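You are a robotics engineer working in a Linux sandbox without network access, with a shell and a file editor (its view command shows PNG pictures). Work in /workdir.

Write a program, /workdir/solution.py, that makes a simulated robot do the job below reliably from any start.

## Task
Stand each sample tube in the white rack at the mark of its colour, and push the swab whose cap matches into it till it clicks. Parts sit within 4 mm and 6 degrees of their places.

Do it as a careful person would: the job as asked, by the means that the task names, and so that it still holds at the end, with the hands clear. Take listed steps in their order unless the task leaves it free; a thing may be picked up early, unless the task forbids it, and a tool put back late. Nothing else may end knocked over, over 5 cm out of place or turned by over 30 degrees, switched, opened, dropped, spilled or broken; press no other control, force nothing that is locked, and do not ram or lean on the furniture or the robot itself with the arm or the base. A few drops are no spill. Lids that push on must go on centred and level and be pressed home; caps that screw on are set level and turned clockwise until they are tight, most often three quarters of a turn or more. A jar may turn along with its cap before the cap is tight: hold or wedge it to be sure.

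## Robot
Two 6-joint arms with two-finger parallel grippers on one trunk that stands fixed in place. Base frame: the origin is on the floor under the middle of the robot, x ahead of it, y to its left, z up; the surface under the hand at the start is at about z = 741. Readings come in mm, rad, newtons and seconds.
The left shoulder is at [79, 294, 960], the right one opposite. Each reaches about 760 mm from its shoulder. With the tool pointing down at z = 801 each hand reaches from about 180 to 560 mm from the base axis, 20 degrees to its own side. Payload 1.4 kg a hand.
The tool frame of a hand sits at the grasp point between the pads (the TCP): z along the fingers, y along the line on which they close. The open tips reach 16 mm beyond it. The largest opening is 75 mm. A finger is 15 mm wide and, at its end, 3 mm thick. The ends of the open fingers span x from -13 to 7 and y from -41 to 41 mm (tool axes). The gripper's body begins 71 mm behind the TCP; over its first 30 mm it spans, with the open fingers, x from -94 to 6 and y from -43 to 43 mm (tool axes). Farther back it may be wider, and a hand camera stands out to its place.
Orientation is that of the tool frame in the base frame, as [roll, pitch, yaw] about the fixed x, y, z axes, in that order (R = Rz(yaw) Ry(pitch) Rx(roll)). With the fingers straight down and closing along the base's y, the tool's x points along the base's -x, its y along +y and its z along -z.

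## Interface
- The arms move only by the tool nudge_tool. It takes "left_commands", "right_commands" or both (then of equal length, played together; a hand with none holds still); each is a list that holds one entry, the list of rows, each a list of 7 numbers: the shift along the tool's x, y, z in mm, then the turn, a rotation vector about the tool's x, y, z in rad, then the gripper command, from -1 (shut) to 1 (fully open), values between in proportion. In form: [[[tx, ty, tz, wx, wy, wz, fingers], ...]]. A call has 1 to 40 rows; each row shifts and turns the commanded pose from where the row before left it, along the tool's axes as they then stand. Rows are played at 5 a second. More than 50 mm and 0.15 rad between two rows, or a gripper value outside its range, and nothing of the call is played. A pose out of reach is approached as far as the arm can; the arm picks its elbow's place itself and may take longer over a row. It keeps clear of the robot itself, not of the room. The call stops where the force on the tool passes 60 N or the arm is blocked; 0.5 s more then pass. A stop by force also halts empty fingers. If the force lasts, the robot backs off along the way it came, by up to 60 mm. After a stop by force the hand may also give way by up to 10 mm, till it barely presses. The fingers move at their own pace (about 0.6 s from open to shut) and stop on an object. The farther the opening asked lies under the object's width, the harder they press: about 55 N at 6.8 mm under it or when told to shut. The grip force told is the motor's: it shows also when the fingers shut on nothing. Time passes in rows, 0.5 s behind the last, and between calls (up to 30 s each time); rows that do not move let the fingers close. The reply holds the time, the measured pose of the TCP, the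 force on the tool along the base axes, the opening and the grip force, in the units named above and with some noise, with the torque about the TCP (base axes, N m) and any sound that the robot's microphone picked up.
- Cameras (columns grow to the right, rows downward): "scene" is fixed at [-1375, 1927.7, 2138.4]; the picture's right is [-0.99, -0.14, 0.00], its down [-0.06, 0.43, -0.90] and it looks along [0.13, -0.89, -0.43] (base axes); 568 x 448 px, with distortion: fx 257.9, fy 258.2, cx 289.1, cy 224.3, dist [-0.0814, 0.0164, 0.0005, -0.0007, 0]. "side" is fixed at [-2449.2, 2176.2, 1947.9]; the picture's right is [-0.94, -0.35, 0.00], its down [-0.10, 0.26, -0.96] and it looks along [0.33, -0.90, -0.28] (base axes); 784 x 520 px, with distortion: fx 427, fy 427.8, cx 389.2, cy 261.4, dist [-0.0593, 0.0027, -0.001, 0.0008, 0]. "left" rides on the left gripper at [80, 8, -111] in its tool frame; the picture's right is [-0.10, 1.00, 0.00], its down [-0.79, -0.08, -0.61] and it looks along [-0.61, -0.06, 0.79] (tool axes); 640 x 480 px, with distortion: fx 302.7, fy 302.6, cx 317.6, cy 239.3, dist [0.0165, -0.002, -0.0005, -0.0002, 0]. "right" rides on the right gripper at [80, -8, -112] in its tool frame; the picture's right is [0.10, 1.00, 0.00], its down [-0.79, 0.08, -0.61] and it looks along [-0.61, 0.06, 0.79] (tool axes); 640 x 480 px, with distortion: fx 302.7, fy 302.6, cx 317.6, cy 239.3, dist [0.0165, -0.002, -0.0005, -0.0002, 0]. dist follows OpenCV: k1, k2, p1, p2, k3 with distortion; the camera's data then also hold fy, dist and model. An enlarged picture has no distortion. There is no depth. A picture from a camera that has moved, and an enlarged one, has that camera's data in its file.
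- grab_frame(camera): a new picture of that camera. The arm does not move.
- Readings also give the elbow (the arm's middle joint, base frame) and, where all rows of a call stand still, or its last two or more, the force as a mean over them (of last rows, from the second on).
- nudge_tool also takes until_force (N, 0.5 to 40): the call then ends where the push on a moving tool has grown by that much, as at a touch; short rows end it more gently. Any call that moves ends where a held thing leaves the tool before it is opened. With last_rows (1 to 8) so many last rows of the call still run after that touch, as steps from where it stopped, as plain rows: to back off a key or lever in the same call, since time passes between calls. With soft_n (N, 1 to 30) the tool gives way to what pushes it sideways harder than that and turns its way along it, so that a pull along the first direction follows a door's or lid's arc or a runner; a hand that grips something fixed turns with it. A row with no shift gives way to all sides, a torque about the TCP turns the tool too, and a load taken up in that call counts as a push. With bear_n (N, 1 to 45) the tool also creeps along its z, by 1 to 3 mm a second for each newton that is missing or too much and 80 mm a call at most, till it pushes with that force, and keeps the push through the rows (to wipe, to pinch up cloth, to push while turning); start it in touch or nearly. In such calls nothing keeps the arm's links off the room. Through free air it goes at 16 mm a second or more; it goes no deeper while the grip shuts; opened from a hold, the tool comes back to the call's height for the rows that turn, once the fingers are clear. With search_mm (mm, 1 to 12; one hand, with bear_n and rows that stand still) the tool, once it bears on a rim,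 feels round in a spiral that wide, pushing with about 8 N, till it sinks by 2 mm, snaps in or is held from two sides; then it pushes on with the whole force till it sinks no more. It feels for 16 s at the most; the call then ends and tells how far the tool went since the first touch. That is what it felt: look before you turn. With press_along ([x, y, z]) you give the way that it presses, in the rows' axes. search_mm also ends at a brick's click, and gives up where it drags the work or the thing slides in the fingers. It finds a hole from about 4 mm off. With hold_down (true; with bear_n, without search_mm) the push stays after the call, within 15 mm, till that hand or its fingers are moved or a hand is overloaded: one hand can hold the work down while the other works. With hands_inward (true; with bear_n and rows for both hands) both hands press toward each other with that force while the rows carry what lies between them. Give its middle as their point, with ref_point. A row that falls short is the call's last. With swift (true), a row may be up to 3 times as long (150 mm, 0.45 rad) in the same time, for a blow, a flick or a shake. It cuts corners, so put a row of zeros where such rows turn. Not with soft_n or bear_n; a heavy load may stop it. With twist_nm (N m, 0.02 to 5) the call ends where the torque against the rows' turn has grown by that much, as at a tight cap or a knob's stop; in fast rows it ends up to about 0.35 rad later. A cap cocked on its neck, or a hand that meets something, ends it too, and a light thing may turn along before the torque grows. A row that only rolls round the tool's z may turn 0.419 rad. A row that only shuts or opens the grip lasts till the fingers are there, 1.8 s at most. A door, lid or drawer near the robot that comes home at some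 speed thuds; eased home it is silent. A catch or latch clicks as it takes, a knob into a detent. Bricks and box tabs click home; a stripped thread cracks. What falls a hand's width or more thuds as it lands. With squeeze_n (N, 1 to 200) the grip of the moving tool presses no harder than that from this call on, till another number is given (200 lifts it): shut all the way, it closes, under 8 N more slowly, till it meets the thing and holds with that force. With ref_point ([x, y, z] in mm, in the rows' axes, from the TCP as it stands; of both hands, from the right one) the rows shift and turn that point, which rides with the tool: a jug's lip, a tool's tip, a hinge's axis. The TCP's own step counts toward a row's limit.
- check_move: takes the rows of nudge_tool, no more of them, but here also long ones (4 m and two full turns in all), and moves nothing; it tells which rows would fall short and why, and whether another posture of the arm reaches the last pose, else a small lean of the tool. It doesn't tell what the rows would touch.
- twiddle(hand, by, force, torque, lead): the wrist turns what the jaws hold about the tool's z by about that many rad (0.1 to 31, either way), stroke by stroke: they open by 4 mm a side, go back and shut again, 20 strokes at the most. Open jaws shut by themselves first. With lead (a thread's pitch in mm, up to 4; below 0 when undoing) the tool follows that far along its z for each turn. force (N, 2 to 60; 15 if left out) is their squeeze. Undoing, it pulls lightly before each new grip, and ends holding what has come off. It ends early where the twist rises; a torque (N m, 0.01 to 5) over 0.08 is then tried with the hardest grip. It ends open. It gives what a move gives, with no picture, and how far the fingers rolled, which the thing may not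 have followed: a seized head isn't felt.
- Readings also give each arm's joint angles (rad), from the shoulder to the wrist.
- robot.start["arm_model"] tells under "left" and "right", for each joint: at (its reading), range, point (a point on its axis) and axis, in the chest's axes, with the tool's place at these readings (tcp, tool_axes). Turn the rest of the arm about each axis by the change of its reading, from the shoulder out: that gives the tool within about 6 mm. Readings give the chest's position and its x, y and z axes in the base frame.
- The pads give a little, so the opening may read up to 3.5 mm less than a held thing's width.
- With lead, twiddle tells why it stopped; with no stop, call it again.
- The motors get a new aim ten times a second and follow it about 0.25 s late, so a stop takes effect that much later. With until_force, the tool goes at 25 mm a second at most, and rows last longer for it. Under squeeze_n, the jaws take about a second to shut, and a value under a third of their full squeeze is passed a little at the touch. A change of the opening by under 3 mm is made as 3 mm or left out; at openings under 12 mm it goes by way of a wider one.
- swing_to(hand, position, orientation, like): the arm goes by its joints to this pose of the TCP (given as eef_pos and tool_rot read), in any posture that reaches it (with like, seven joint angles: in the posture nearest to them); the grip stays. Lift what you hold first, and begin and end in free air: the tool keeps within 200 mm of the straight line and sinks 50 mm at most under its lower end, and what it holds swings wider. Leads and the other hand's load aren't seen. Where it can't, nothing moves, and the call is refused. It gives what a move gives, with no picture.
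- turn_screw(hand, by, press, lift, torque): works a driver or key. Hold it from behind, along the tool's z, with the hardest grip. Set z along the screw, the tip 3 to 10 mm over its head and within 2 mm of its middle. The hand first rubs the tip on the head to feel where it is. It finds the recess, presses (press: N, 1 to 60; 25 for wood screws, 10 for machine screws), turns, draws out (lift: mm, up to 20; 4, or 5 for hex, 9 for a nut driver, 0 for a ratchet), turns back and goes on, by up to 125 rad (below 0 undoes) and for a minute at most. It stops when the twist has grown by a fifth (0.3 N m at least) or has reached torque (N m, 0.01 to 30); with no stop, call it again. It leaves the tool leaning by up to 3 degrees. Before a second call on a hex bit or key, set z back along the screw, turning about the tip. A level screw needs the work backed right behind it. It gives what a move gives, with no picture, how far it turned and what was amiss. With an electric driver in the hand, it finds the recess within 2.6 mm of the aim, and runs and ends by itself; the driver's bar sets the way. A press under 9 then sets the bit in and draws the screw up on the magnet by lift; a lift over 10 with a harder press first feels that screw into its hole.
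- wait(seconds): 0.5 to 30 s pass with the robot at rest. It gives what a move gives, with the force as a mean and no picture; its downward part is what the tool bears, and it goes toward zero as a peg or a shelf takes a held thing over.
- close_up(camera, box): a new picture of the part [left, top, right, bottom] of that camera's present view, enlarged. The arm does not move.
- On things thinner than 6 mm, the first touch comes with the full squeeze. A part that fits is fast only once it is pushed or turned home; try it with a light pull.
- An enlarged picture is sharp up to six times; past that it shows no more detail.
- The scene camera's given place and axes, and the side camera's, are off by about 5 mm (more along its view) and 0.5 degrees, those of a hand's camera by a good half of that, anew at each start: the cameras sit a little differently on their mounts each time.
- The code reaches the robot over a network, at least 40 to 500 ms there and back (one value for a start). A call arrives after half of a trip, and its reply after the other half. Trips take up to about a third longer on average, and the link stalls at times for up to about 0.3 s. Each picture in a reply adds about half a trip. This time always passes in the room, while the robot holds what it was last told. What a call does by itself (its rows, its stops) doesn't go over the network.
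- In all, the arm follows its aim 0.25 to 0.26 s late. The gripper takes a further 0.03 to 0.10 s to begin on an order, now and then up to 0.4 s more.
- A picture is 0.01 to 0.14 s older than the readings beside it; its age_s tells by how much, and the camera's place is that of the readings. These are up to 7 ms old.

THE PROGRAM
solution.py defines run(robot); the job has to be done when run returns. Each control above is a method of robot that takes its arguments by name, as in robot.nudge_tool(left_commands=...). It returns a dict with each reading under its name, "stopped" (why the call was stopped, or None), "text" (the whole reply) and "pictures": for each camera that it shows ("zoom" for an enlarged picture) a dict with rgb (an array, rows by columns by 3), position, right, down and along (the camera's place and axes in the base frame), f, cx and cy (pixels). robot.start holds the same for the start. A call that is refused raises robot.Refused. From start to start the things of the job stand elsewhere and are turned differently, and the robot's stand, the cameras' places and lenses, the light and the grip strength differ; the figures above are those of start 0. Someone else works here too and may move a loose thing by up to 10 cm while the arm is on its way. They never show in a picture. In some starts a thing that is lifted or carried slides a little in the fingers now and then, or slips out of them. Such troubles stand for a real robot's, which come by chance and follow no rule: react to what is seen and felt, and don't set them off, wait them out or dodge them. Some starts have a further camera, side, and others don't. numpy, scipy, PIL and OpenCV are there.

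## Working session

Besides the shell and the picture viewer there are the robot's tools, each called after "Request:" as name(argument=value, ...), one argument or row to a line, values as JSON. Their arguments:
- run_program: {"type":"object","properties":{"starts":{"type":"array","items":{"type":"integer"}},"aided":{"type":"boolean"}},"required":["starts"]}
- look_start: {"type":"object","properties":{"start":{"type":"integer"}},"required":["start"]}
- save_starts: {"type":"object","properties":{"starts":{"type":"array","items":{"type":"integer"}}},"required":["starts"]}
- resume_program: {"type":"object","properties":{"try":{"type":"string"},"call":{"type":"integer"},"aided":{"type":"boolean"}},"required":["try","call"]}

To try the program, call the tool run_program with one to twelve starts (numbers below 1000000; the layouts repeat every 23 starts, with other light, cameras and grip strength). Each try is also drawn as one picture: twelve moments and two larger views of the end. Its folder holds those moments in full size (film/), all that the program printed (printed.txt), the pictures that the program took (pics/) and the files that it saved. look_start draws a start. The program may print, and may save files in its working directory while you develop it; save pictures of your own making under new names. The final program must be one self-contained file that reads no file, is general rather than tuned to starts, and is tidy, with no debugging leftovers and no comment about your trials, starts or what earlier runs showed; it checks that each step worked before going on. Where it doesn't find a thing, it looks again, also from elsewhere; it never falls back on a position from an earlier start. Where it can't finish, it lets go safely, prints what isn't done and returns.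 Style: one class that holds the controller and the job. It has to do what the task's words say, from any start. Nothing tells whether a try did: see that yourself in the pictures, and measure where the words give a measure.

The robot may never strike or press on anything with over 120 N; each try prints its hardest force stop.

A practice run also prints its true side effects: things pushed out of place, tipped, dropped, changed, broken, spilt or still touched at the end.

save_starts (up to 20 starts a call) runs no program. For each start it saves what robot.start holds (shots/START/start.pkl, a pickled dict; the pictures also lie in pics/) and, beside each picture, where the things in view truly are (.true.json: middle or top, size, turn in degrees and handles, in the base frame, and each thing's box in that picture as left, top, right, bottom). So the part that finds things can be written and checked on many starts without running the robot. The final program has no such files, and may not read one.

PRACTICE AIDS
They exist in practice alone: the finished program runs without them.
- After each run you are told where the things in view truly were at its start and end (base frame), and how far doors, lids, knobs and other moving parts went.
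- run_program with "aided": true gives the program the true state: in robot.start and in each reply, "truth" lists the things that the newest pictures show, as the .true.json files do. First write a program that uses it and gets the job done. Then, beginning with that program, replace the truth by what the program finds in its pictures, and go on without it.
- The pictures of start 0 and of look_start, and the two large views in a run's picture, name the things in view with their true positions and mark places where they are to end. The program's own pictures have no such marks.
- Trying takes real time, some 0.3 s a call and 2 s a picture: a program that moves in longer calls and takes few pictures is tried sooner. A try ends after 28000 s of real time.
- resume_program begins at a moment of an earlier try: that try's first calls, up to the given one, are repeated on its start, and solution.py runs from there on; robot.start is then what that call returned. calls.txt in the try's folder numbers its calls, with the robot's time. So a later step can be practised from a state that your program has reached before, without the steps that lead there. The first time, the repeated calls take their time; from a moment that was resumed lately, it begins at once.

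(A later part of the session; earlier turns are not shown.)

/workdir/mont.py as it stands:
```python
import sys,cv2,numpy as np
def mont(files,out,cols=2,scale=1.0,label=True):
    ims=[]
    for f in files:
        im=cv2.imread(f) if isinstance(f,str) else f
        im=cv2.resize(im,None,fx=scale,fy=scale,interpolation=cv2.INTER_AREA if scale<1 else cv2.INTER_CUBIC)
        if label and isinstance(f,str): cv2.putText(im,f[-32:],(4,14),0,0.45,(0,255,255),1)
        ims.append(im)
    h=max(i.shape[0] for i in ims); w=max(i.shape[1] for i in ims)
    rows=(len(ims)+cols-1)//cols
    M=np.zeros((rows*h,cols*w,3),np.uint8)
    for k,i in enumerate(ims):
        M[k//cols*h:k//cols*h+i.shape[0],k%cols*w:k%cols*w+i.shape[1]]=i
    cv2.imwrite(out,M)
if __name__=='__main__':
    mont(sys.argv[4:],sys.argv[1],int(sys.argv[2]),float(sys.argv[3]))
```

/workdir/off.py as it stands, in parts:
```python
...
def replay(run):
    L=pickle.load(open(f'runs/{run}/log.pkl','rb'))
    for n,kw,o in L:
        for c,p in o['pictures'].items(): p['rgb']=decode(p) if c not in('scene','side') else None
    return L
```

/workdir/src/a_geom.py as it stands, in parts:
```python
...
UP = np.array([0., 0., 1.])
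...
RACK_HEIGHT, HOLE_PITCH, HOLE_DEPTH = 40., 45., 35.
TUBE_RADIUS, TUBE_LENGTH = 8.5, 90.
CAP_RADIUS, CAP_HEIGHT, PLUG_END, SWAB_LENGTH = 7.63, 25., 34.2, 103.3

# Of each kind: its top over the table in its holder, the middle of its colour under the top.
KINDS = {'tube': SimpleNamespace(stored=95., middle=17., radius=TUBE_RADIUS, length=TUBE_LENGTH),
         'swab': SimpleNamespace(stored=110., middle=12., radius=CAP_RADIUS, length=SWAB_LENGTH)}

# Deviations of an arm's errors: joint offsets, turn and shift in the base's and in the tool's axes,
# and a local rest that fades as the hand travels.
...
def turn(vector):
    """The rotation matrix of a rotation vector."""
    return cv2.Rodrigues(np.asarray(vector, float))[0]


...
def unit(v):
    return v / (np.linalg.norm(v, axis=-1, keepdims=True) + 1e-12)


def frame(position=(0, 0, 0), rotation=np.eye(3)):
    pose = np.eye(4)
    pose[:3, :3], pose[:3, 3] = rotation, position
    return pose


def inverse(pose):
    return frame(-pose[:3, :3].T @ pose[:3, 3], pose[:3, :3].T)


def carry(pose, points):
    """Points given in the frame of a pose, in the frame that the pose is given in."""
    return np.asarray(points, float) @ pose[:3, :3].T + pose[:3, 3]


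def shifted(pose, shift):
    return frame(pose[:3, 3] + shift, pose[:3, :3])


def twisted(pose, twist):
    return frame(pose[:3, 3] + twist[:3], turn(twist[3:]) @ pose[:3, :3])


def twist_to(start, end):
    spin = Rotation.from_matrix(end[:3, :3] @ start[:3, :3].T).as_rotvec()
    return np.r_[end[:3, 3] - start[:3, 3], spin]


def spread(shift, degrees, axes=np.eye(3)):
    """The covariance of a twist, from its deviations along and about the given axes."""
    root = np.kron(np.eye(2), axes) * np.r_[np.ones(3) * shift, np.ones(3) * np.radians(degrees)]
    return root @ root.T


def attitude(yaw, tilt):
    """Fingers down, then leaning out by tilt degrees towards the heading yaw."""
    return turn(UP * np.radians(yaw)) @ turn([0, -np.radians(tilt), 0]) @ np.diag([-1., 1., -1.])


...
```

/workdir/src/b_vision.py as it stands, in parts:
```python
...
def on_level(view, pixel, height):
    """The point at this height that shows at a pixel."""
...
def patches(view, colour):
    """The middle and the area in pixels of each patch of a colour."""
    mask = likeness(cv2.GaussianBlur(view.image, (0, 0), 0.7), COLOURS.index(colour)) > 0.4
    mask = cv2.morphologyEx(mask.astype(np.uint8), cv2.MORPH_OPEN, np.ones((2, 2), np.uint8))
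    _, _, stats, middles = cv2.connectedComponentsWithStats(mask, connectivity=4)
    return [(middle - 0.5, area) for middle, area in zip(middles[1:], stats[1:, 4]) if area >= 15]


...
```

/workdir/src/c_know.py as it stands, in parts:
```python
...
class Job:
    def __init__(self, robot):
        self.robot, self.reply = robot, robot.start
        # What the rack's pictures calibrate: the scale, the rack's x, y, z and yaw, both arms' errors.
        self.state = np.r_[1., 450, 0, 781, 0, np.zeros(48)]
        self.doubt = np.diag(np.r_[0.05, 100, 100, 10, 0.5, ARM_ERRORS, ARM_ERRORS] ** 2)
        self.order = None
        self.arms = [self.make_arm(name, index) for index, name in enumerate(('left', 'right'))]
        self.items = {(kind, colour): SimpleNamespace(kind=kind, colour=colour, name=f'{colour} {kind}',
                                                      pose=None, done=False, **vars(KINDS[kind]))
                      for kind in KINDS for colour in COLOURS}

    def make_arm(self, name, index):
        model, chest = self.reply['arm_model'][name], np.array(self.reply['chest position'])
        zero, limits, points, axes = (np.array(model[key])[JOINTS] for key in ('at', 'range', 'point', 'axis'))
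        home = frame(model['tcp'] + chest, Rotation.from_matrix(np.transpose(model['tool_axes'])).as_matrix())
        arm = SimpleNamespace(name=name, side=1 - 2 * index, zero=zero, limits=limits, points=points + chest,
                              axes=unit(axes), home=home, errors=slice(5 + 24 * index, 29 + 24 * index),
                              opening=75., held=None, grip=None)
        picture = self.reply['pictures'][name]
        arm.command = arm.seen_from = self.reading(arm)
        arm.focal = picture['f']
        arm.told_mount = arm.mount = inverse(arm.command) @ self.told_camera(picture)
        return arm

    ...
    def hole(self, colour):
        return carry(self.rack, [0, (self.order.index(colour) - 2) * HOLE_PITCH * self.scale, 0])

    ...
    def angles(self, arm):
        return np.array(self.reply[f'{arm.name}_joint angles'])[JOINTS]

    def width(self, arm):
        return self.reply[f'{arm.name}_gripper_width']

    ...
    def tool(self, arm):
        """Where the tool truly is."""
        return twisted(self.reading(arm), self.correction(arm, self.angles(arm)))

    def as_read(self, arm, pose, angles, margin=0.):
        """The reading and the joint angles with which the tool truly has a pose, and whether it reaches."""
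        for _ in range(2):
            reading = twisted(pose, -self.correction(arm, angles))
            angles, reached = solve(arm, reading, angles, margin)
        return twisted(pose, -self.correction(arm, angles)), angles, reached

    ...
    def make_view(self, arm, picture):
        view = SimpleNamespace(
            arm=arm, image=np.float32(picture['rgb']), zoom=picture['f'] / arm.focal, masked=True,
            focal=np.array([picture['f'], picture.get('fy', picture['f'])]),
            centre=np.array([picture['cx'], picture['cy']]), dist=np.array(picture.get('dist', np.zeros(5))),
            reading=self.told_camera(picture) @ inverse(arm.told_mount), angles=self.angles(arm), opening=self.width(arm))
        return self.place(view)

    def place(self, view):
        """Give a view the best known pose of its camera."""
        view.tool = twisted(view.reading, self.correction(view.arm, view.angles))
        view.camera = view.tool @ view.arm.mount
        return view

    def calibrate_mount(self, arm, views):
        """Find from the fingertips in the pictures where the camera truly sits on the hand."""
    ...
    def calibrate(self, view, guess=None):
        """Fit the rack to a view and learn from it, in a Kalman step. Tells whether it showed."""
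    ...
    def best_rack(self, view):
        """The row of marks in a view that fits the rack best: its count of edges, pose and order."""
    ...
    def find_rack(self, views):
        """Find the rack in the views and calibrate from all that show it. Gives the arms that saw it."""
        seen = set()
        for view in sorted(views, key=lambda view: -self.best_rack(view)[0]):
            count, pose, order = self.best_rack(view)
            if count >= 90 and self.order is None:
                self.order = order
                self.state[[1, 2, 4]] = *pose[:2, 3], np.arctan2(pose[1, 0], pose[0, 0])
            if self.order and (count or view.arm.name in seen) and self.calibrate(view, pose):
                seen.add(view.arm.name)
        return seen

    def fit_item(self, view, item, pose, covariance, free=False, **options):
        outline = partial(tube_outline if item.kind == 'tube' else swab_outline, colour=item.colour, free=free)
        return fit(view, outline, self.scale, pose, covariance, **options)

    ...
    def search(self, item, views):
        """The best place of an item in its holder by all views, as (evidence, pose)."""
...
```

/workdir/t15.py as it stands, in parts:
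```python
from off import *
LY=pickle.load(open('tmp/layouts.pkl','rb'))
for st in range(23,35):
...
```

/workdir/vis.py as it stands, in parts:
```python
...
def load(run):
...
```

```bash
cd /workdir && cat > src/d_move.py <<'EOF'
    def look(self, arm, close=False):
        """A new view, whole or enlarged on the fingers' work, calibrated on the rack where that shows."""
        if close:
            picture = self.robot.close_up(camera=arm.name, box=[160, 24, 480, 264])['pictures']['zoom']
        else:
            picture = self.robot.grab_frame(camera=arm.name)['pictures'][arm.name]
        view = self.make_view(arm, picture)
        view.on_rack = arm.calibrated and self.calibrate(view)
        return view

    # ------------------------------------------------------------ moving

    def nudge(self, arm, rows, **options):
        """Play rows on one arm. Tells whether they ran to their end."""
        fingers = arm.opening / 37.5 - 1
        self.reply = self.robot.nudge_tool(**{f'{arm.name}_commands': [[[*map(float, row), fingers] for row in rows]]},
                                           **options)
        self.clicked |= 'click' in self.reply['text']
        note('reply', [l for l in self.reply['text'].split('\n') if not l.startswith(('left_', 'right_', 'time', 'chest', 'left joints', 'right joints'))], self.reply['stopped'], quiet=True)  #D
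        return not self.reply['stopped'] and 'stopped in row' not in self.reply['text']

    def play(self, arm, poses, step=25., rest=3, **options):
        """Lead the commanded pose through poses in straight lines. Tells whether it got through."""
        rows, track = [], [arm.command]
        for pose in poses:
            twist = twist_to(track[-1], pose)
            count = int(max(np.linalg.norm(twist[:3]) / step, np.linalg.norm(twist[3:]) / 0.1)) + 1
            for part in [twist / count] * count + [np.zeros(6)] * (rest if pose is poses[-1] else 1):
                rows.append((part.reshape(2, 3) @ track[-1][:3, :3]).ravel())
                track.append(twisted(track[-1], part))
        for first in range(0, len(rows), 40):
            leg = track[first:first + 41]
            if not self.nudge(arm, rows[first:first + 40], **options):
                # After a stop the command lies on the way, as far along as the tool got.
                way = [twisted(a, share * twist_to(a, b)) for a, b in zip(leg, leg[1:]) for share in np.linspace(0, 1, 9)]
                reading = self.reading(arm)
                arm.command = min(way, key=lambda pose: np.linalg.norm(twist_to(pose, reading) * [1, 1, 1, 50, 50, 50]))
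                return False
            arm.command = leg[-1]
        return True

    def shift(self, arm, shift, step=10., **options):
        return self.play(arm, [shifted(arm.command, shift)], step, **options)

    def settle(self, arm, pose, point=(0, 0, 0), within=0.8, **options):
        """Work the command until a point of the tool lies where it does in the pose, despite friction and sag."""
        for attempt in range(7):
            now = self.tool(arm)
            miss, spin = carry(pose, point) - carry(now, point), twist_to(now, pose)[3:]
            crooked = np.linalg.norm(spin) > np.radians(0.8 + 0.3 * attempt)
            if np.linalg.norm(miss * [1, 1, 0.5]) < within + 0.1 * attempt and not crooked:
                return True
            spin, gain = spin * crooked, 1. if np.linalg.norm(miss) > 4 else 0.8
            twist = np.r_[gain * miss - np.cross(spin, now[:3, :3] @ point), spin]
            to_reading = np.kron(np.eye(2), self.reading(arm)[:3, :3] @ now[:3, :3].T)
            if not self.play(arm, [twisted(arm.command, to_reading @ twist)], 8., 2, **options):
                return False
        return False

    def set_opening(self, arm, opening, **options):
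        arm.opening = opening
        self.nudge(arm, np.zeros((4 if opening else 7, 6)), **options)

    def hand_points(self, arm, opening):
        """Balls that hold the fingers, the gripper and the camera, as x, y, z and radius in the tool's frame."""
        finger = np.array([[2, 1.5, 13, 3], [-5, 1.5, 13, 3], [1, 3, 0, 5], [-9, 3, 0, 5], [-6, 5, -14, 9],
                           [-9, 11, -32, 15], [-11, 17, -55, 22]]) + [0, opening / 2, 0, 0]
        body = [[-18, 25, -90, 26], [-18, -25, -90, 26], [-70, 0, -90, 26], [45, 0, -115, 14], [*arm.mount[:3, 3], 30]]
        return np.vstack([finger, finger * [1, -1, 1, 1], body])

    def obstacles(self, spared=None):
        """Upright cylinders round the things on the table, as x, y, radius and top."""
        scale = self.scale
        found = [[*carry(self.rack, [-4, y, 0])[:2], 30 * scale, self.state[3]] for y in scale * np.arange(-105, 106, 15)]
        for item in self.items.values():
            if item.holder is not None:
                found.append([*item.holder, 30 * scale, self.table + item.shelf * scale])
            if item.pose is not None and item is not spared:
                for point in carry(item.pose, np.outer(np.linspace(0, -item.length * scale, 8), UP)):
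                    found.append([*point[:2], 9 * scale, point[2] + 9 * scale * (item.pose[2, 2] < 0.9)])
        return np.array(found)

    def clearance(self, arm, pose, obstacles, opening=PICK_OPENING):
        balls = self.hand_points(arm, opening)
        points = carry(pose, balls[:, :3])[:, None]
        aside = np.linalg.norm(points[..., :2] - obstacles[:, :2], axis=2) - obstacles[:, 2]
        gaps = np.hypot(np.maximum(aside, 0), np.maximum(points[..., 2] - obstacles[:, 3], 0))
        return (gaps - balls[:, 3:]).min()

    def raised(self, arm, pose, grip=None, item=None):
        """The pose, lifted until the hand and its load pass over all things."""
        balls = self.hand_points(arm, 0)
        lowest = (carry(pose, balls[:, :3])[:, 2] - balls[:, 3]).min()
        if item:
            lowest = min(lowest, *carry(pose @ grip, [[0, 0, 0], [0, 0, -item.length * self.scale]])[:, 2])
        tallest = 120 if any(thing.done for thing in self.items.values() if thing.kind == 'swab') else 110
        return shifted(pose, UP * max(0., self.table + tallest * self.scale + 14 - lowest))

    def travel(self, arm, goal, opening=None):
        """Go up, across and down to a pose of the tool, with the other hand out of the way."""
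        other = self.arms[arm is self.arms[0]]
        if not other.parked:
            self.park(other)
        arm.parked = False
        return self.route(arm, goal, opening)

    def route(self, arm, goal, opening=None):
        now, angles, way = self.tool(arm), self.angles(arm), []
        twist = twist_to(now, goal)
        if np.linalg.norm(twist[:2]) > 15 or np.linalg.norm(twist[3:]) > 0.2:
            for pose in (now, goal):
                high = self.raised(arm, pose, arm.grip, arm.held)
                inward = unit((arm.points[0] - high[:3, 3]) * [1, 1, 0])
                for pull in range(0, 121, 15):
                    reading, solution, reached = self.as_read(arm, shifted(high, pull * inward), angles, 0.02)
                    if reached:
                        break
                way.append(reading)
                angles = solution
            if not self.play(arm, way[:1], rest=0):
                return False
        if opening is not None:
            arm.opening = opening
        return self.play(arm, way[1:] + [self.as_read(arm, goal, angles)[0]], rest=4)

    def park(self, arm):
        arm.parked = self.route(arm, frame([270, 340 * arm.side, 985], attitude(5 * arm.side, 25)))

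    # ------------------------------------------------------------ choosing postures

    def radial(self, arm, point):
        way = point[:2] - arm.points[0][:2]
        return np.degrees(np.arctan2(way[1], way[0]))

    def reaches(self, arm, poses, margin=0.06):
        """Whether the arm takes up all these poses with something to spare."""
        angles = arm.zero
        for pose in poses:
            outward = unit((pose[:3, 3] - arm.points[0]) * [1, 1, 0])
            _, angles, reached = self.as_read(arm, shifted(pose, 10 * outward), angles, margin)
            if not reached:
                return False
        return True

    def holding(self, grip, top, yaw):
        """The tool's pose, heading for yaw, that holds an item upright with its top at a place."""
        axis = grip[:3, 2]
        rotation = attitude(yaw, np.degrees(np.arctan2(-axis[0], -axis[2])))
        rotation = turn(np.cross(rotation @ axis, UP)) @ rotation
        return frame(top - rotation @ grip[:3, 3], rotation)

    def upright_grip(self, item, tilt):
        """An upright item's pose in the tool's frame as it is taken with this tilt."""
        depth = 9. if item.kind == 'tube' else 2.5 + 0.15 * max(tilt - 25, 0)
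        return frame([-2.5, 0, 0], attitude(0, tilt).T) @ frame(UP * depth)

    def seat(self, item):
        """Where an item's top is to end."""
        height = TUBE_LENGTH - HOLE_DEPTH + (CAP_HEIGHT if item.kind == 'swab' else 0)
        return self.hole(item.colour) + UP * height * self.scale

    def heading(self, arm, item, grip, top, facing=None):
        """The best heading from which to hold an item at a place, with its cost, or None."""
        radial, obstacles = self.radial(arm, top), self.obstacles(item)
        liked = radial if facing is None else facing + 0.3 * (radial - facing)
        for yaw in sorted(radial + np.arange(-70, 71, 7), key=lambda yaw: abs(yaw - liked)):
            low = self.holding(grip, top, yaw)
            if ((facing is None or abs(yaw - facing) < 70) and self.clearance(arm, low, obstacles) > 2.5
                    and self.reaches(arm, [self.raised(arm, low, grip, item), low])):
                return yaw, 0.15 * abs(yaw - liked) + 0.1 * abs(yaw - radial)
        return None

    def plan(self, item):
        """The hand, the grip and the heading with which to take an upright item so that it can be seated."""
        plans = []
        for tilt, arm in product((25, 31, 37, 18, 43, 49, 55, 61), self.arms):
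            cost = abs(tilt - 25) + 0.03 * np.linalg.norm((item.pose[:3, 3] - arm.points[0])[:2])
            if all(cost < plan.cost for plan in plans):
                grip = self.upright_grip(item, tilt)
                take = self.heading(arm, item, grip, item.pose[:3, 3])
                put = take and self.heading(arm, item, grip, self.seat(item), np.degrees(self.state[4]))
                if put:
                    plans.append(SimpleNamespace(arm=arm, grip=grip, yaw=take[0], cost=cost + take[1] + put[1]))
                    plans[-1].tilt, plans[-1].put = tilt, put[0]  #D
        return min(plans, key=lambda plan: plan.cost, default=None)

EOF
python - <<'EOF'
s=open('src/a_geom.py').read()
s=s.replace("# Of each kind: its top over the table in its holder, the middle of its colour under the top.","# Of each kind: its top and its holder's top over the table, the middle of its colour under its top.")
s=s.replace("stored=95., middle","stored=95., shelf=30., middle").replace("stored=110., middle","stored=110., shelf=85., middle")
s=s.replace("# Deviations of an arm","PICK_OPENING = 33.\n\n# Deviations of an arm")
open('src/a_geom.py','w').write(s)
s=open('src/c_know.py').read()
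s=s.replace("pose=None, done=False,","pose=None, holder=None, done=False,").replace("opening=75., held=None, grip=None)","opening=75., held=None, grip=None, parked=False, calibrated=False)")
s=s.replace("        self.order = None\n","        self.order, self.clicked = None, False\n")
s=s.replace('''Find the rack in the views and calibrate from all that show it. Gives the arms that saw it."""
        seen = set()
        for view in sorted(views, key=lambda view: -self.best_rack(view)[0]):
            count, pose, order = self.best_rack(view)''','''Find the rack in the views, without knowing where it will show, and calibrate from them."""
        for view in sorted(views, key=lambda view: -self.best_rack(view)[0]):
            count, pose, order = self.best_rack(view)''')
s=s.replace('''            if self.order and (count or view.arm.name in seen) and self.calibrate(view, pose):
                seen.add(view.arm.name)
        return seen
''','''            if self.order and count and self.calibrate(view, pose):
                view.arm.calibrated = True
''')
open('src/c_know.py','w').write(s)
EOF
cat > t17.py <<'EOF'
from off import *
LY=pickle.load(open('tmp/layouts.pkl','rb'))
L=replay('005_start23')
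for k in range(12):
    job=Job(SimpleNamespace(start=L[0][2])); ly=LY[k]; s=ly['scale']; job.order=('purple','blue','green','yellow','red'); job.state[:5]=s,*ly['holes'][2],ly['table']+40*s,np.radians(ly['ryaw']); t=time.time()
    seq=[]
    for kind,order in(('tube',['yellow','blue','purple','red','green']),('swab',['blue','red','green','purple','yellow'])):
        for j,c in enumerate(order): it=job.items[kind,c]; it.pose=frame([*ly[kind+'s'][j],job.table+it.stored*s]); it.holder=it.pose[:2,3]; seq.append(it)
    out=[]
    for it in seq:
        p=job.plan(it); out.append(f"{p.arm.name[0]}{p.tilt}:{p.yaw:.0f}/{p.put-ly['ryaw']:.0f}" if p else 'NONE'); it.pose=frame(job.seat(it)); it.done=True
    print(k,round(ly['ryaw']),*out,round(time.time()-t,1))
EOF
python t17.py
```

```text
0 -5 l25:12/-9 l25:6/-12 l25:1/-10 l25:-3/-4 l25:-6/-8 r25:23/16 l37:-58/-4 r25:19/20 r25:17/12 r31:16/37 2.5
1 -2 l25:-5/-10 l25:-7/-11 l25:-9/-28 l25:-10/-12 l25:-12/-14 r25:29/14 r25:24/12 r25:20/11 r25:18/9 r25:15/15 0.9
2 1 l25:-18/-8 l37:-18/-16 l43:-18/-26 l25:-18/-11 l31:-18/-12 r25:8/5 r31:6/25 r25:5/10 r25:3/6 r31:2/7 5.2
3 34 r25:53/-2 r25:54/-5 r25:54/-2 l25:-24/-20 l37:-18/-44 r25:7/-5 r25:8/3 r25:9/0 r37:10/-2 r43:11/-2 5.1
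4 9 l25:-6/-13 l25:-3/-21 l31:-1/-38 l25:1/-8 l25:3/-10 r31:15/5 r49:15/10 r37:14/9 r31:14/8 r43:14/13 6.9
5 -2 l25:-19/-7 l25:-14/-17 l31:-10/-35 l25:-7/-9 l25:-5/-12 r25:28/14 l37:-58/-9 r25:15/18 r25:10/9 r31:6/36 3.1
6 5 l25:-9/-9 l31:-10/-16 l37:-12/-20 l25:-13/-11 l25:-13/-13 r25:19/5 r37:16/10 r25:13/9 r25:10/7 r31:8/14 4.1
7 -10 l25:-16/-9 l31:-18/-11 l37:-19/-7 l25:-21/-5 l31:-22/-7 r25:10/11 r37:5/14 r25:1/15 r25:-3/14 r31:-6/11 4.4
8 5 l25:-7/-10 l31:-8/-10 l37:-9/-13 l25:-10/-6 l31:-10/-14 r31:23/7 NONE r37:18/11 r25:15/24 NONE 7.1
9 2 l25:12/-6 l25:11/-10 l25:10/-14 l25:10/-7 l25:9/-12 r25:39/11 l25:-54/-7 r25:33/14 r25:31/14 r31:30/24 0.9
10 4 l25:-14/-10 l25:-8/-12 l25:-3/-16 l25:1/-4 l25:4/-8 r25:33/9 l31:-53/-4 r25:24/19 r25:21/11 r31:19/30 2.1
11 0 l25:-21/-9 l25:-17/-16 l31:-14/-12 l25:-12/-11 l25:-10/-13 r25:3/11 r25:7/16 r25:11/9 r25:13/7 r25:15/13 1.5
```

```bash
cd /workdir && cat > t18.py <<'EOF'
from off import *
LY=pickle.load(open('tmp/layouts.pkl','rb'))
L=replay('005_start23'); k=8
job=Job(SimpleNamespace(start=L[0][2])); ly=LY[k]; print(ly); s=ly['scale']; job.order=('purple','blue','green','yellow','red'); job.state[:5]=s,*ly['holes'][2],ly['table']+40*s,np.radians(ly['ryaw'])
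for kind,order in(('tube',['yellow','blue','purple','red','green']),('swab',['blue','red','green','purple','yellow'])):
    for j,c in enumerate(order): it=job.items[kind,c]; it.pose=frame([*ly[kind+'s'][j],job.table+it.stored*s]); it.holder=it.pose[:2,3]
for c in COLOURS: it=job.items['tube',c]; it.pose=frame(job.seat(it))
it=job.items['swab','blue']; it.pose=frame(job.seat(it)); it.done=True
it=job.items['swab','red']
for arm in job.arms:
  for tilt in(25,31,37,43,49,55,61):
    g=job.upright_grip(it,tilt); out=[]
    for top in(it.pose[:3,3],job.seat(it)):
        r=job.radial(arm,top); o=job.obstacles(it)
        out.append(' '.join(f"{job.clearance(arm,job.holding(g,top,r+d),o):.0f}{'+' if job.reaches(arm,[job.raised(arm,job.holding(g,top,r+d),g,it)]) else '-'}{'+' if job.reaches(arm,[job.holding(g,top,r+d)]) else '-'}" for d in(-28,-14,0,14,28)))
    print(arm.name,tilt,*out,sep=' | ')
EOF
python t18.py
```

```text
{'table': 749.0, 'scale': np.float64(0.9210795313920551), 'tubes': array([[468.  , 248.  ],
       [504.67, 235.67],
       [541.33, 223.33],
       [578.  , 211.  ],
       [614.67, 198.67]]), 'swabs': array([[ 419. , -144. ],
       [ 457. , -152.5],
       [ 495. , -161. ],
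       [ 533. , -169.5],
       [ 571. , -178. ]]), 'holes': array([[523.91, -42.5 ],
       [520.29,  -1.21],
       [516.68,  40.08],
       [513.06,  81.37],
       [509.44, 122.66]]), 'ryaw': np.float64(5.008662731168464)}
left | 25 | 4-- 4-- 4-- 4-- 4-- | 9++ 9++ 9++ 9++ 9++
left | 31 | 3-- 3-- 3-+ 3-- 3-- | 9++ 9++ 9++ 9++ 9++
left | 37 | 3-+ 3-+ 3-+ 3-+ 3-+ | 9++ 9++ 9++ 9++ 9++
left | 43 | 2-+ 2++ 2++ 2++ 2-+ | 9++ 9++ 9++ 9++ 9++
left | 49 | 2++ 2++ 2++ 2++ 2++ | 9++ 9++ 9++ 9++ 9++
left | 55 | 2++ 2++ 2++ 2++ 2++ | 9++ 9++ 9++ 9++ 9++
left | 61 | 2++ 2++ 2++ 2++ 2++ | 10++ 10++ 10++ 10++ 10++
right | 25 | 4++ 4++ 4++ 4++ 4++ | 9-- 9-- 9-- 9-- 9--
right | 31 | 3++ 3++ 3++ 3++ 3++ | 9-- 9-- 9-- 9-- 9--
right | 37 | 3++ 3++ 3++ 3++ 3++ | 9-- 9-+ 9-+ 9-+ 9--
right | 43 | 2++ 2++ 2++ 2++ 2++ | 9-+ 9-+ 9-+ 9-+ 9-+
right | 49 | 2++ 2++ 2++ 2++ 2++ | 9++ 9++ 9++ 9++ 9++
right | 55 | 2++ 2++ 2++ 2++ 2++ | 9++ 9++ 9++ 9++ 9++
right | 61 | 2++ 2++ 2++ 2++ 2++ | 10++ 10++ 10++ 10++ 10++
```

```bash
cd /workdir && python - <<'EOF'
s=open('src/d_move.py').read()
s=s.replace("""        depth = 9. if item.kind == 'tube' else 2.5 + 0.15 * max(tilt - 25, 0)
""","""        tips = 16 * np.cos(np.radians(tilt)) + 7.6 * np.sin(np.radians(tilt))
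        depth = 9. if item.kind == 'tube' else 20 * self.scale - tips       # the tips stay over a cap's flange
""")
open('src/d_move.py','w').write(s)
EOF
cat > src/e_job.py <<'EOF'
    # ------------------------------------------------------------ finding the things

    def look_from(self, arm, position, yaw, tilt):
        """A whole view from about this place, drawn back or leant out as far as the arm needs."""
        inward = unit((arm.points[0] - position) * [1, 1, 0])
        for pull, lean in product(range(0, 201, 25), (0, 8)):
            pose = frame(position + pull * inward, attitude(yaw, tilt + lean))
            if self.reaches(arm, [self.raised(arm, pose), pose]):
                break
        self.travel(arm, pose)
        return self.look(arm)

    def view_of(self, arm, point, yaw):
        """A whole view of a point from high up, heading for yaw."""
        position = np.r_[point[:2], 0] - turn(UP * np.radians(yaw)) @ [95, 0, 0] + UP * (self.table + 215)
        return self.look_from(arm, position, yaw, 24)

    def survey(self):
        """Calibrate both hands on their fingertips and on the rack, and find the tubes and swabs."""
        views, mounted = [], set()
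        for arm in self.arms:
            self.park(arm)
        for arm in self.arms:
            own = [self.make_view(arm, self.robot.start['pictures'][arm.name])]
            own[0].angles, own[0].opening = np.array(self.robot.start[f'{arm.name}_joint angles'])[JOINTS], 75.
            for x, y, yaw, tilt in ((320, 150, -15, 26), (270, 130, -15, 15), (360, 130, -10, 38), (320, 40, -25, 26),
                                    (330, 250, -30, 30), (280, -40, -30, 20), (400, 60, -20, 30)):
                own.append(self.look_from(arm, np.array([x, y * arm.side, 975.]), yaw * arm.side, tilt))
                if arm.name not in mounted and self.calibrate_mount(arm, own):
                    mounted.add(arm.name)
                self.find_rack(own[-1:])
                if arm.calibrated and arm.name in mounted:
                    break
            else:
                return False
            facing, near = np.degrees(self.state[4]), carry(self.rack, [0, 60 * arm.side, 0])
            yaw = (facing + self.radial(arm, near)) / 2
            own.append(self.look_from(arm, near + UP * 60 - turn(UP * np.radians(yaw)) @ [10, 0, 0], yaw, 25))
            own.append(self.look_from(arm, carry(self.rack, [-110, 20 * arm.side, 0]) + UP * 190, facing - 42 * arm.side, 24))
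            views += own[1:]
            note('survey', arm.name, [v.on_rack for v in own[1:]], self.state[:5], np.sqrt(self.doubt[0, 0]), (inverse(arm.told_mount) @ arm.mount)[:3, 3])  #D
        for item in self.items.values():
            self.store(item, views)
        return True

    def store(self, item, views):
        """Note where the views show an item in its holder. Tells whether they do."""
        evidence, pose = self.search(item, views)
        note('store', item.name, round(evidence), pose is not None and pose[:3, 3])  #D
        if evidence > 4:
            item.pose, item.holder = frame(pose[:3, 3]), pose[:2, 3]
        return evidence > 4

    def find_again(self, item):
        """Look for an item that isn't where it was, and for the others of its holder, from several sides."""
        side = 1 if item.kind == 'tube' else -1
        last = carry(self.rack, [-30, 240 * side, 0]) if item.holder is None else np.r_[item.holder, 0]
        near, far = self.arms[::side]
        item.pose, views = None, []
        for arm, offset, swing in ((near, 0, 0), (near, 0, -35), (far, 0, 0), (near, -90, 25), (near, 90, 0)):
            views.append(self.view_of(arm, last + [offset, 0, 0], self.radial(arm, last) + swing * side))
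            if len(views) > 1 and self.store(item, views):
                for other in self.items.values():
                    if other.kind == item.kind and other is not item:
                        if (other.done or not self.store(other, views)) and other.holder is not None:
                            other.holder = other.holder + item.holder - last[:2]
                return True
        return False

    def sight(self, view, item, within):
        """Measure an upright item anew in a close view, within so many mm of its last place."""
        covariance = spread([within / 2, within / 2, 2.5], 1)
        found = self.fit_item(view, item, item.pose, covariance)
        if found.share < 0.75:
            level = item.pose[2, 3] - item.middle * self.scale
            for middle, _ in patches(view, item.colour):
                start = frame(on_level(view, middle, level) + UP * item.middle * self.scale)
                if np.linalg.norm(start[:3, 3] - item.pose[:3, 3]) < within:
                    found = max(found, self.fit_item(view, item, item.pose, covariance, start=start), key=lambda f: f.count)
        note('sight', item.name, found.count, round(found.share, 2), found.pose[:3, 3] - item.pose[:3, 3], found.pose[:3, 3], np.degrees(found.pose[:2, 2]), view=view, item=item, pose=found.pose, free=False)  #D
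        if found.count < 12 or found.share < 0.5:
            return False
        item.pose = frame(found.pose[:3, 3])
        return True

    def measure_grip(self, view, free=True):
        """Measure how the held item sits in the fingers. Tells whether it showed there."""
        arm, item, axes = view.arm, view.arm.held, view.tool[:3, :3]

        def attempt(lean, slide, degrees):
            pose = view.tool @ frame(rotation=turn([0, np.radians(lean), 0])) @ arm.grip @ frame(UP * slide)
            return self.fit_item(view, item, pose, spread([3, 1, 3], [1.5, degrees, 1.5], axes), free)

        found = attempt(0, 0, 2)
        if found.share < 0.8:
            tries = [attempt(lean, slide, 1.5) for lean, slide in product((0, -4, 4, -8, 8, -13, 13, -19, 19), (0, -7, 7))]
            found = max([found] + tries, key=lambda f: f.count)
        H = inverse(view.tool) @ found.pose; note('grip', item.name, found.count, round(found.share, 2), H[:3, 3], 'lean', np.degrees([np.arctan2(-H[0, 2], -H[2, 2]), H[1, 2]]), 'w', self.width(arm), view=view, item=item, pose=found.pose, free=free)  #D
        if found.count < 12 or found.share < 0.45:
            return False
        arm.grip = inverse(view.tool) @ found.pose
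        return True

    # ------------------------------------------------------------ the steps

    def holds(self, arm):
        return abs(self.width(arm) - 2 * arm.held.radius * self.scale) < 4.5

    def let_go(self, arm):
        """Open the fingers a little and draw them up off the item."""
        item = arm.held
        item.pose = self.tool(arm) @ arm.grip
        self.set_opening(arm, 2 * item.radius * self.scale + 12)
        arm.held = arm.grip = None
        self.shift(arm, UP * 36, rest=4)

    def pick(self, item):
        """Take an upright item and lift it clear. Gives the arm that holds it, or None."""
        plan = self.plan(item)
        if plan is None:
            return None
        arm = plan.arm
        note('PICK', item.name, arm.name, plan.tilt, round(plan.yaw), round(plan.put))  #D

        def over(height):
            return self.holding(plan.grip, item.pose[:3, 3] + UP * height, plan.yaw)

        if not self.travel(arm, over(42), PICK_OPENING):
            return None
        planned = item.pose[:3, 3]
        if not self.sight(self.look(arm, True), item, 25):
            item.pose = None
            return None
        item.holder = item.pose[:2, 3] if item.holder is not None else None
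        if np.linalg.norm(item.pose[:3, 3] - planned) > 25:
            return None
        self.settle(arm, over(38), within=1.5)
        if not self.shift(arm, over(1)[:3, 3] - self.tool(arm)[:3, 3], 5., until_force=12) or not self.sight(self.look(arm, True), item, 10):
            self.shift(arm, UP * 40)
            return None
        self.settle(arm, over(0))
        note('at grasp', twist_to(self.tool(arm), over(0)) * [1, 1, 1, 57, 57, 57])  #D
        arm.held, arm.grip = item, inverse(self.tool(arm)) @ item.pose
        self.set_opening(arm, 0., squeeze_n=30 if item.kind == 'tube' else 50)
        if not self.holds(arm):
            self.let_go(arm)
            return None
        arm.grip[1, 3], item.pose = 0., None
        self.shift(arm, self.raised(arm, self.tool(arm), arm.grip, item)[:3, 3] - self.tool(arm)[:3, 3], 8.)
        return arm

    def stand_tube(self, arm):
        """Lower the held tube into its hole until it stands on the bottom."""
        item, scale = arm.held, self.scale
        yaw = self.heading(arm, item, arm.grip, self.seat(item), np.degrees(self.state[4]))[0]

        def over(height):
            return self.holding(arm.grip, self.hole(item.colour) + UP * (height + item.length * self.scale), yaw)

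        def foot():
            return carry(arm.grip, -UP * item.length * self.scale)

        def miss():
            return carry(self.tool(arm), foot()) - self.hole(item.colour)

        self.travel(arm, over(20))
        for attempt in range(3):
            for height in (20, 4, 4, 4):
                self.settle(arm, over(height), foot(), 2 if height > 4 else 0.7)
                view = self.look(arm, True)
                if not self.holds(arm) or not self.measure_grip(view):
                    return False
                note('over', height, view.on_rack, miss(), self.state[:4])  #D
                if height == 4 and np.linalg.norm(miss()[:2]) < 1.2:
                    break
            through = self.shift(arm, UP * (-45 - miss()[2]), 3., until_force=10, rest=0)
            note('down', through, miss(), self.reply[f'{arm.name}_ft_force'])  #D
            view = self.look(arm, True)
            self.measure_grip(view, False)
            note('in', view.on_rack, miss(), miss()[2] / scale)  #D
            if miss()[2] < -25:
                self.let_go(arm)
                item.done = self.sight(self.look(arm, True), item, 6)
                note('stands', (item.pose[:3, 3] - self.hole(item.colour)) / self.scale)  #D
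                return True
            self.shift(arm, UP * (20 - miss()[2]))
        return False

    def push_swab(self, arm):
        """Lead the held swab into its tube and push until it clicks."""
        item, scale = arm.held, self.scale
        tube = self.items['tube', item.colour]
        yaw = self.heading(arm, item, arm.grip, self.seat(item), np.degrees(self.state[4]))[0]

        def over(height, length):
            return self.holding(arm.grip, tube.pose[:3, 3] + UP * (height + length * self.scale), yaw)

        def tip(length):
            return carry(arm.grip, -UP * length * self.scale)

        def miss(length):
            return carry(self.tool(arm), tip(length)) - tube.pose[:3, 3]

        self.travel(arm, over(14, SWAB_LENGTH))
        for length, heights in ((SWAB_LENGTH, (14, 6, 6, 6)), (PLUG_END, (4, 4, 4))):
            for height in heights:
                self.settle(arm, over(height, length), tip(length), 2 if height > 6 else 0.8)
                view = self.look(arm, True)
                if not self.holds(arm) or not self.measure_grip(view, length == SWAB_LENGTH):
                    return False
                self.sight(view, tube, 10)
                note('over', height, view.on_rack, miss(length))  #D
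                if height <= 6 and np.linalg.norm(miss(length)[:2]) < 1.3:
                    break
            if length == SWAB_LENGTH:
                through = self.shift(arm, UP * (6 - miss(PLUG_END)[2]), 4., until_force=9)
                note('down', through, miss(PLUG_END), self.reply[f'{arm.name}_ft_force'])  #D
        self.clicked = False
        for _ in range(14):
            self.shift(arm, -UP * 2, rest=1)
            note('push', miss(CAP_HEIGHT), self.reply[f'{arm.name}_ft_force'], self.clicked)  #D
            if self.clicked or self.reply[f'{arm.name}_ft_force'][2] > 40:
                break
        view = self.look(arm, True)
        self.measure_grip(view, False)
        self.sight(view, tube, 6)
        note('pushed', miss(CAP_HEIGHT))  #D
        self.shift(arm, UP * max(0, self.reply[f'{arm.name}_ft_force'][2] / 3.5))
        self.let_go(arm)
        view = self.look(arm, True)
        item.done = self.sight(view, item, 6)
        self.sight(view, tube, 6)
        note('seated', (item.pose[:3, 3] - tube.pose[:3, 3]) / self.scale)  #D
        return True

    def run(self):
        if not self.survey():
            print('Not done: the rack was not found.')
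            return
        for kind, finish in (('tube', self.stand_tube), ('swab', self.push_swab)):
            shoulder = self.arms[kind == 'swab'].points[0]
            items = [item for item in self.items.values() if item.kind == kind]
            for item in sorted(items, key=lambda i: 1e4 if i.pose is None else np.linalg.norm(i.pose[:3, 3] - shoulder)):
                for attempt in range(3):
                    if item.pose is None and not self.find_again(item):
                        break
                    arm = self.pick(item)
                    if arm:
                        if not (self.holds(arm) and self.measure_grip(self.look(arm, True)) and finish(arm)):
                            note('LOST', item.name); self.look(arm); return  #D
                        break
        for arm in self.arms:
            self.park(arm)


def run(robot):
    Job(robot).run()
EOF
cat > devtail.py <<'EOF'

# ---- development wrapper
import pickle as _pickle, traceback as _traceback
np.set_printoptions(precision=2, suppress=True, linewidth=200)
_LOG, _NOTES, _OUT, _JOB = [], [], [], []
def note(*words, quiet=False, view=None, item=None, pose=None, free=None):
    if words[0] == 'reply':
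        if not words[1] and not words[2]: return
    t = _JOB[0].reply['time_s'] if _JOB else 0
    line = f'[{len(_LOG) - 1} {t:.0f}s] ' + ' '.join(str(w) for w in words)
    _OUT.append(line)
    if view is not None: _NOTES.append(dict(call=len(_LOG) - 1, tag=words[0], kind=item.kind, colour=item.colour, pose=pose, free=free, camera=view.camera, tool=view.tool, scale=_JOB[0].scale, rack=_JOB[0].rack, order=_JOB[0].order, opening=view.opening))
class _Proxy:
    def __init__(s, robot): s.r = robot; s.start = robot.start; s.Refused = robot.Refused; s.rec('start', {}, robot.start)
    def rec(s, name, kw, o):
        d = {k: v for k, v in o.items() if k != 'pictures'}
        d['pictures'] = {c: {a: (cv2.imencode('.png', b[:, :, ::-1])[1] if a == 'rgb' else b) for a, b in p.items()} for c, p in (o.get('pictures') or {}).items() if c not in ('scene', 'side')}
        _LOG.append((name, kw, d))
    def __getattr__(s, name):
        def call(**kw):
            o = getattr(s.r, name)(**kw); s.rec(name, kw, o); return o
        return call
def run(robot):
    try:
        _JOB.append(Job(_Proxy(robot))); _JOB[0].run()
    except Exception:
        _OUT.append(_traceback.format_exc()); print(_traceback.format_exc()[-400:])
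    finally:
        _pickle.dump(_LOG, open('log.pkl', 'wb')); _pickle.dump(_NOTES, open('notes.pkl', 'wb')); open('notes.txt', 'w').write('\n'.join(_OUT) + '\n')
        print('done:', sum(i.done for i in _JOB[0].items.values()), [l for l in _OUT if 'LOST' in l or 'TROUBLE' in l][:6])
EOF
cat > build.sh <<'EOF'
#!/bin/bash
cd /workdir
if [ "$1" = final ]; then cat src/*.py | grep -v '#D$' > solution.py; else cat src/*.py devtail.py > solution.py; fi
python -m py_compile solution.py && wc -l solution.py
EOF
chmod +x build.sh && ./build.sh && echo "def note(*a,**k): pass" >> off.py && python t17.py | sed -n 9p
```

```text
982 solution.py
8 5 l25:-7/-10 l31:-8/-10 l37:-9/-13 l25:-10/-6 l31:-10/-14 r31:23/7 l43:-49/-6 r37:18/11 r31:15/10 r43:13/7 7.8
```

Request:
run_program(
  starts=[46,47,50],
)

```text
start 46: the program ran to its end; ended at 262 s after 156 calls; force stops 0; side effects: sample swab blue is still touched; picture: runs/009_start46/film.png
truly, at the start (base frame, mm): red banded tube middle [429.0, 282.0, 791.0], turned -127.0 degrees; yellow banded tube middle [328.0, 359.0, 791.0], turned -127.0 degrees; green banded tube middle [462.0, 256.0, 791.0], turned -127.0 degrees; blue banded tube middle [362.0, 334.0, 791.0], turned -127.0 degrees; purple banded tube middle [395.0, 308.0, 791.0], turned -127.0 degrees; red capped swab middle [362.0, -188.0, 800.0], turned -84.0 degrees; yellow capped swab middle [488.0, -176.0, 800.0], turned -84.0 degrees; green capped swab middle [404.0, -184.0, 800.0], turned -84.0 degrees; blue capped swab middle [320.0, -192.0, 800.0], turned -84.0 degrees; purple capped swab middle [446.0, -180.0, 800.0], turned -84.0 degrees; grey tube block middle [395.0, 308.0, 756.0], turned -127.0 degrees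; swab stand middle [404.0, -184.0, 783.0], turned -84.0 degrees; teal swab middle [497.0, 455.0, 756.0], turned -5.0 degrees; sample swab leaflet middle [645.0, 119.0, 874.0], turned -85.0 degrees; teal swab middle [499.0, 480.0, 756.0], turned -5.0 degrees; label card middle [363.0, 558.0, 771.0], turned -95.0 degrees
truly, at the end (base frame, mm): red banded tube middle [442.0, 151.0, 792.0], turned -132.0 degrees; yellow banded tube middle [438.0, 106.0, 792.0], turned -150.0 degrees; green banded tube middle [434.0, 61.0, 792.0], turned -146.0 degrees; blue banded tube middle [431.0, 16.0, 792.0], turned -151.0 degrees; purple banded tube middle [427.0, -29.0, 792.0], turned -147.0 degrees; red capped swab middle [362.0, -188.0, 800.0], turned -84.0 degrees; yellow capped swab middle [488.0, -176.0, 800.0], turned -84.0 degrees; green capped swab middle [404.0, -184.0, 800.0], turned -84.0 degrees; blue capped swab middle [320.0, -191.0, 918.0], turned -84.0 degrees; purple capped swab middle [446.0, -180.0, 800.0], turned -84.0 degrees; swab stand middle [404.0, -184.0, 783.0], turned -84.0 degrees; grey tube block middle [399.0, 308.0, 756.0], turned -128.0 degrees; label card middle [363.0, 558.0, 771.0], turned -95.0 degrees; label block middle [378.0, 557.0, 756.0], turned -95.0 degrees; teal swab middle [497.0, 455.0, 756.0], turned -5.0 degrees; teal swab middle [499.0, 480.0, 756.0], turned -5.0 degrees
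look(arm, True)) and finish(arm)):
                                                                            ~~~~~~^^^^^
  File "solution.py", line 888, in push_swab
    yaw = self.heading(arm, item, arm.grip, self.seat(item), np.degrees(self.state[4]))[0]
          ~~~~~~~~~~~~~~~~~~~~~~~~~~~~~~~~~~~~~~~~~~~~~~~~~~~~~~~~~~~~~~~~~~~~~~~~~~~~~^^^
TypeError: 'NoneType' object is not subscriptable

done: 5 []

start 47: the program ran to its end; ended at 370 s after 221 calls; force stops 0; side effects: sample swab red is still touched; picture: runs/009_start47/film.png
truly, at the start (base frame, mm): red banded tube middle [444.0, 229.0, 782.0], turned -112.0 degrees; yellow banded tube middle [333.0, 275.0, 782.0], turned -112.0 degrees; green banded tube middle [482.0, 214.0, 782.0], turned -112.0 degrees; blue banded tube middle [370.0, 260.0, 782.0], turned -112.0 degrees; purple banded tube middle [407.0, 245.0, 782.0], turned -112.0 degrees; red capped swab middle [314.0, -187.0, 790.0], turned -95.0 degrees; yellow capped swab middle [434.0, -198.0, 790.0], turned -95.0 degrees; green capped swab middle [354.0, -190.0, 790.0], turned -95.0 degrees; blue capped swab middle [274.0, -183.0, 790.0], turned -95.0 degrees; purple capped swab middle [394.0, -194.0, 790.0], turned -95.0 degrees; swab stand middle [354.0, -190.0, 775.0], turned -95.0 degrees; grey tube block middle [407.0, 245.0, 749.0], turned -112.0 degrees; teal swab middle [480.0, 380.0, 750.0], turned -4.0 degrees; label card middle [344.0, 475.0, 765.0], turned -94.0 degrees; teal swab middle [482.0, 404.0, 750.0], turned -4.0 degrees; sample swab leaflet middle [645.0, -48.0, 862.0], turned -89.0 degrees
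truly, at the end (base frame, mm): red banded tube middle [430.0, 66.0, 783.0], turned -114.0 degrees; yellow banded tube middle [427.0, 22.0, 783.0], turned -124.0 degrees; green banded tube middle [425.0, -21.0, 783.0], turned -115.0 degrees; blue banded tube middle [422.0, -64.0, 783.0], turned -121.0 degrees; purple banded tube middle [420.0, -107.0, 783.0], turned -124.0 degrees; red capped swab middle [316.0, -184.0, 902.0], turned -96.0 degrees; yellow capped swab middle [437.0, -197.0, 790.0], turned -96.0 degrees; green capped swab middle [357.0, -189.0, 790.0], turned -96.0 degrees; blue capped swab middle [534.0, -48.0, 763.0], turned -53.0 degrees; purple capped swab middle [397.0, -193.0, 790.0], turned -96.0 degrees; swab stand middle [357.0, -189.0, 775.0], turned -96.0 degrees; label card middle [344.0, 475.0, 765.0], turned -94.0 degrees; label block middle [359.0, 474.0, 749.0], turned -94.0 degrees; grey tube block middle [410.0, 244.0, 749.0], turned -112.0 degrees; teal swab middle [480.0, 380.0, 750.0], turned -4.0 degrees; teal swab middle [482.0, 404.0, 750.0], turned -4.0 degrees
look(arm, True)) and finish(arm)):
                                                                            ~~~~~~^^^^^
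  File "solution.py", line 888, in push_swab
    yaw = self.heading(arm, item, arm.grip, self.seat(item), np.degrees(self.state[4]))[0]
          ~~~~~~~~~~~~~~~~~~~~~~~~~~~~~~~~~~~~~~~~~~~~~~~~~~~~~~~~~~~~~~~~~~~~~~~~~~~~~^^^
TypeError: 'NoneType' object is not subscriptable

done: 5 []

start 50: the program ran to its end; ended at 521 s after 340 calls; force stops 0; side effects: sample swab purple is still touched; picture: runs/009_start50/film.png
truly, at the start (base frame, mm): red banded tube middle [480.0, 308.0, 799.0], turned -73.0 degrees; yellow banded tube middle [358.0, 271.0, 799.0], turned -73.0 degrees; green banded tube middle [521.0, 321.0, 799.0], turned -73.0 degrees; blue banded tube middle [399.0, 283.0, 799.0], turned -73.0 degrees; purple banded tube middle [440.0, 296.0, 799.0], turned -73.0 degrees; red capped swab middle [482.0, -190.0, 808.0], turned -76.0 degrees; yellow capped swab middle [606.0, -161.0, 808.0], turned -76.0 degrees; green capped swab middle [523.0, -180.0, 808.0], turned -76.0 degrees; blue capped swab middle [441.0, -200.0, 808.0], turned -76.0 degrees; purple capped swab middle [565.0, -171.0, 808.0], turned -76.0 degrees; grey tube block middle [440.0, 296.0, 764.0], turned -73.0 degrees; teal swab middle [484.0, 475.0, 764.0], turned 6.0 degrees; swab stand middle [523.0, -180.0, 791.0], turned -76.0 degrees; teal swab middle [482.0, 499.0, 764.0], turned 6.0 degrees; label card middle [334.0, 546.0, 779.0], turned -84.0 degrees; label block middle [349.0, 548.0, 763.0], turned -84.0 degrees
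truly, at the end (base frame, mm): red banded tube middle [487.0, 161.0, 800.0], turned -74.0 degrees; yellow banded tube middle [492.0, 116.0, 800.0], turned -77.0 degrees; green banded tube middle [497.0, 71.0, 800.0], turned -69.0 degrees; blue banded tube middle [501.0, 26.0, 800.0], turned -69.0 degrees; purple banded tube middle [506.0, -20.0, 800.0], turned -81.0 degrees; red capped swab middle [486.0, 161.0, 820.0], turned -43.0 degrees; yellow capped swab middle [609.0, -160.0, 808.0], turned -76.0 degrees; green capped swab middle [497.0, 71.0, 820.0], turned -96.0 degrees; blue capped swab middle [477.0, 59.0, 800.0], turned -106.0 degrees; purple capped swab middle [570.0, -169.0, 938.0], turned -76.0 degrees; swab stand middle [526.0, -180.0, 791.0], turned -76.0 degrees; grey tube block middle [440.0, 296.0, 764.0], turned -73.0 degrees; label card middle [334.0, 546.0, 779.0], turned -84.0 degrees; label block middle [349.0, 548.0, 763.0], turned -84.0 degrees; swab rest middle [477.0, 546.0, 756.0], turned -84.0 degrees; teal swab middle [474.0, 570.0, 764.0], turned 6.0 degrees
look(arm, True)) and finish(arm)):
                                                                            ~~~~~~^^^^^
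  File "solution.py", line 888, in push_swab
    yaw = self.heading(arm, item, arm.grip, self.seat(item), np.degrees(self.state[4]))[0]
          ~~~~~~~~~~~~~~~~~~~~~~~~~~~~~~~~~~~~~~~~~~~~~~~~~~~~~~~~~~~~~~~~~~~~~~~~~~~~~^^^
TypeError: 'NoneType' object is not subscriptable

done: 6 []
```

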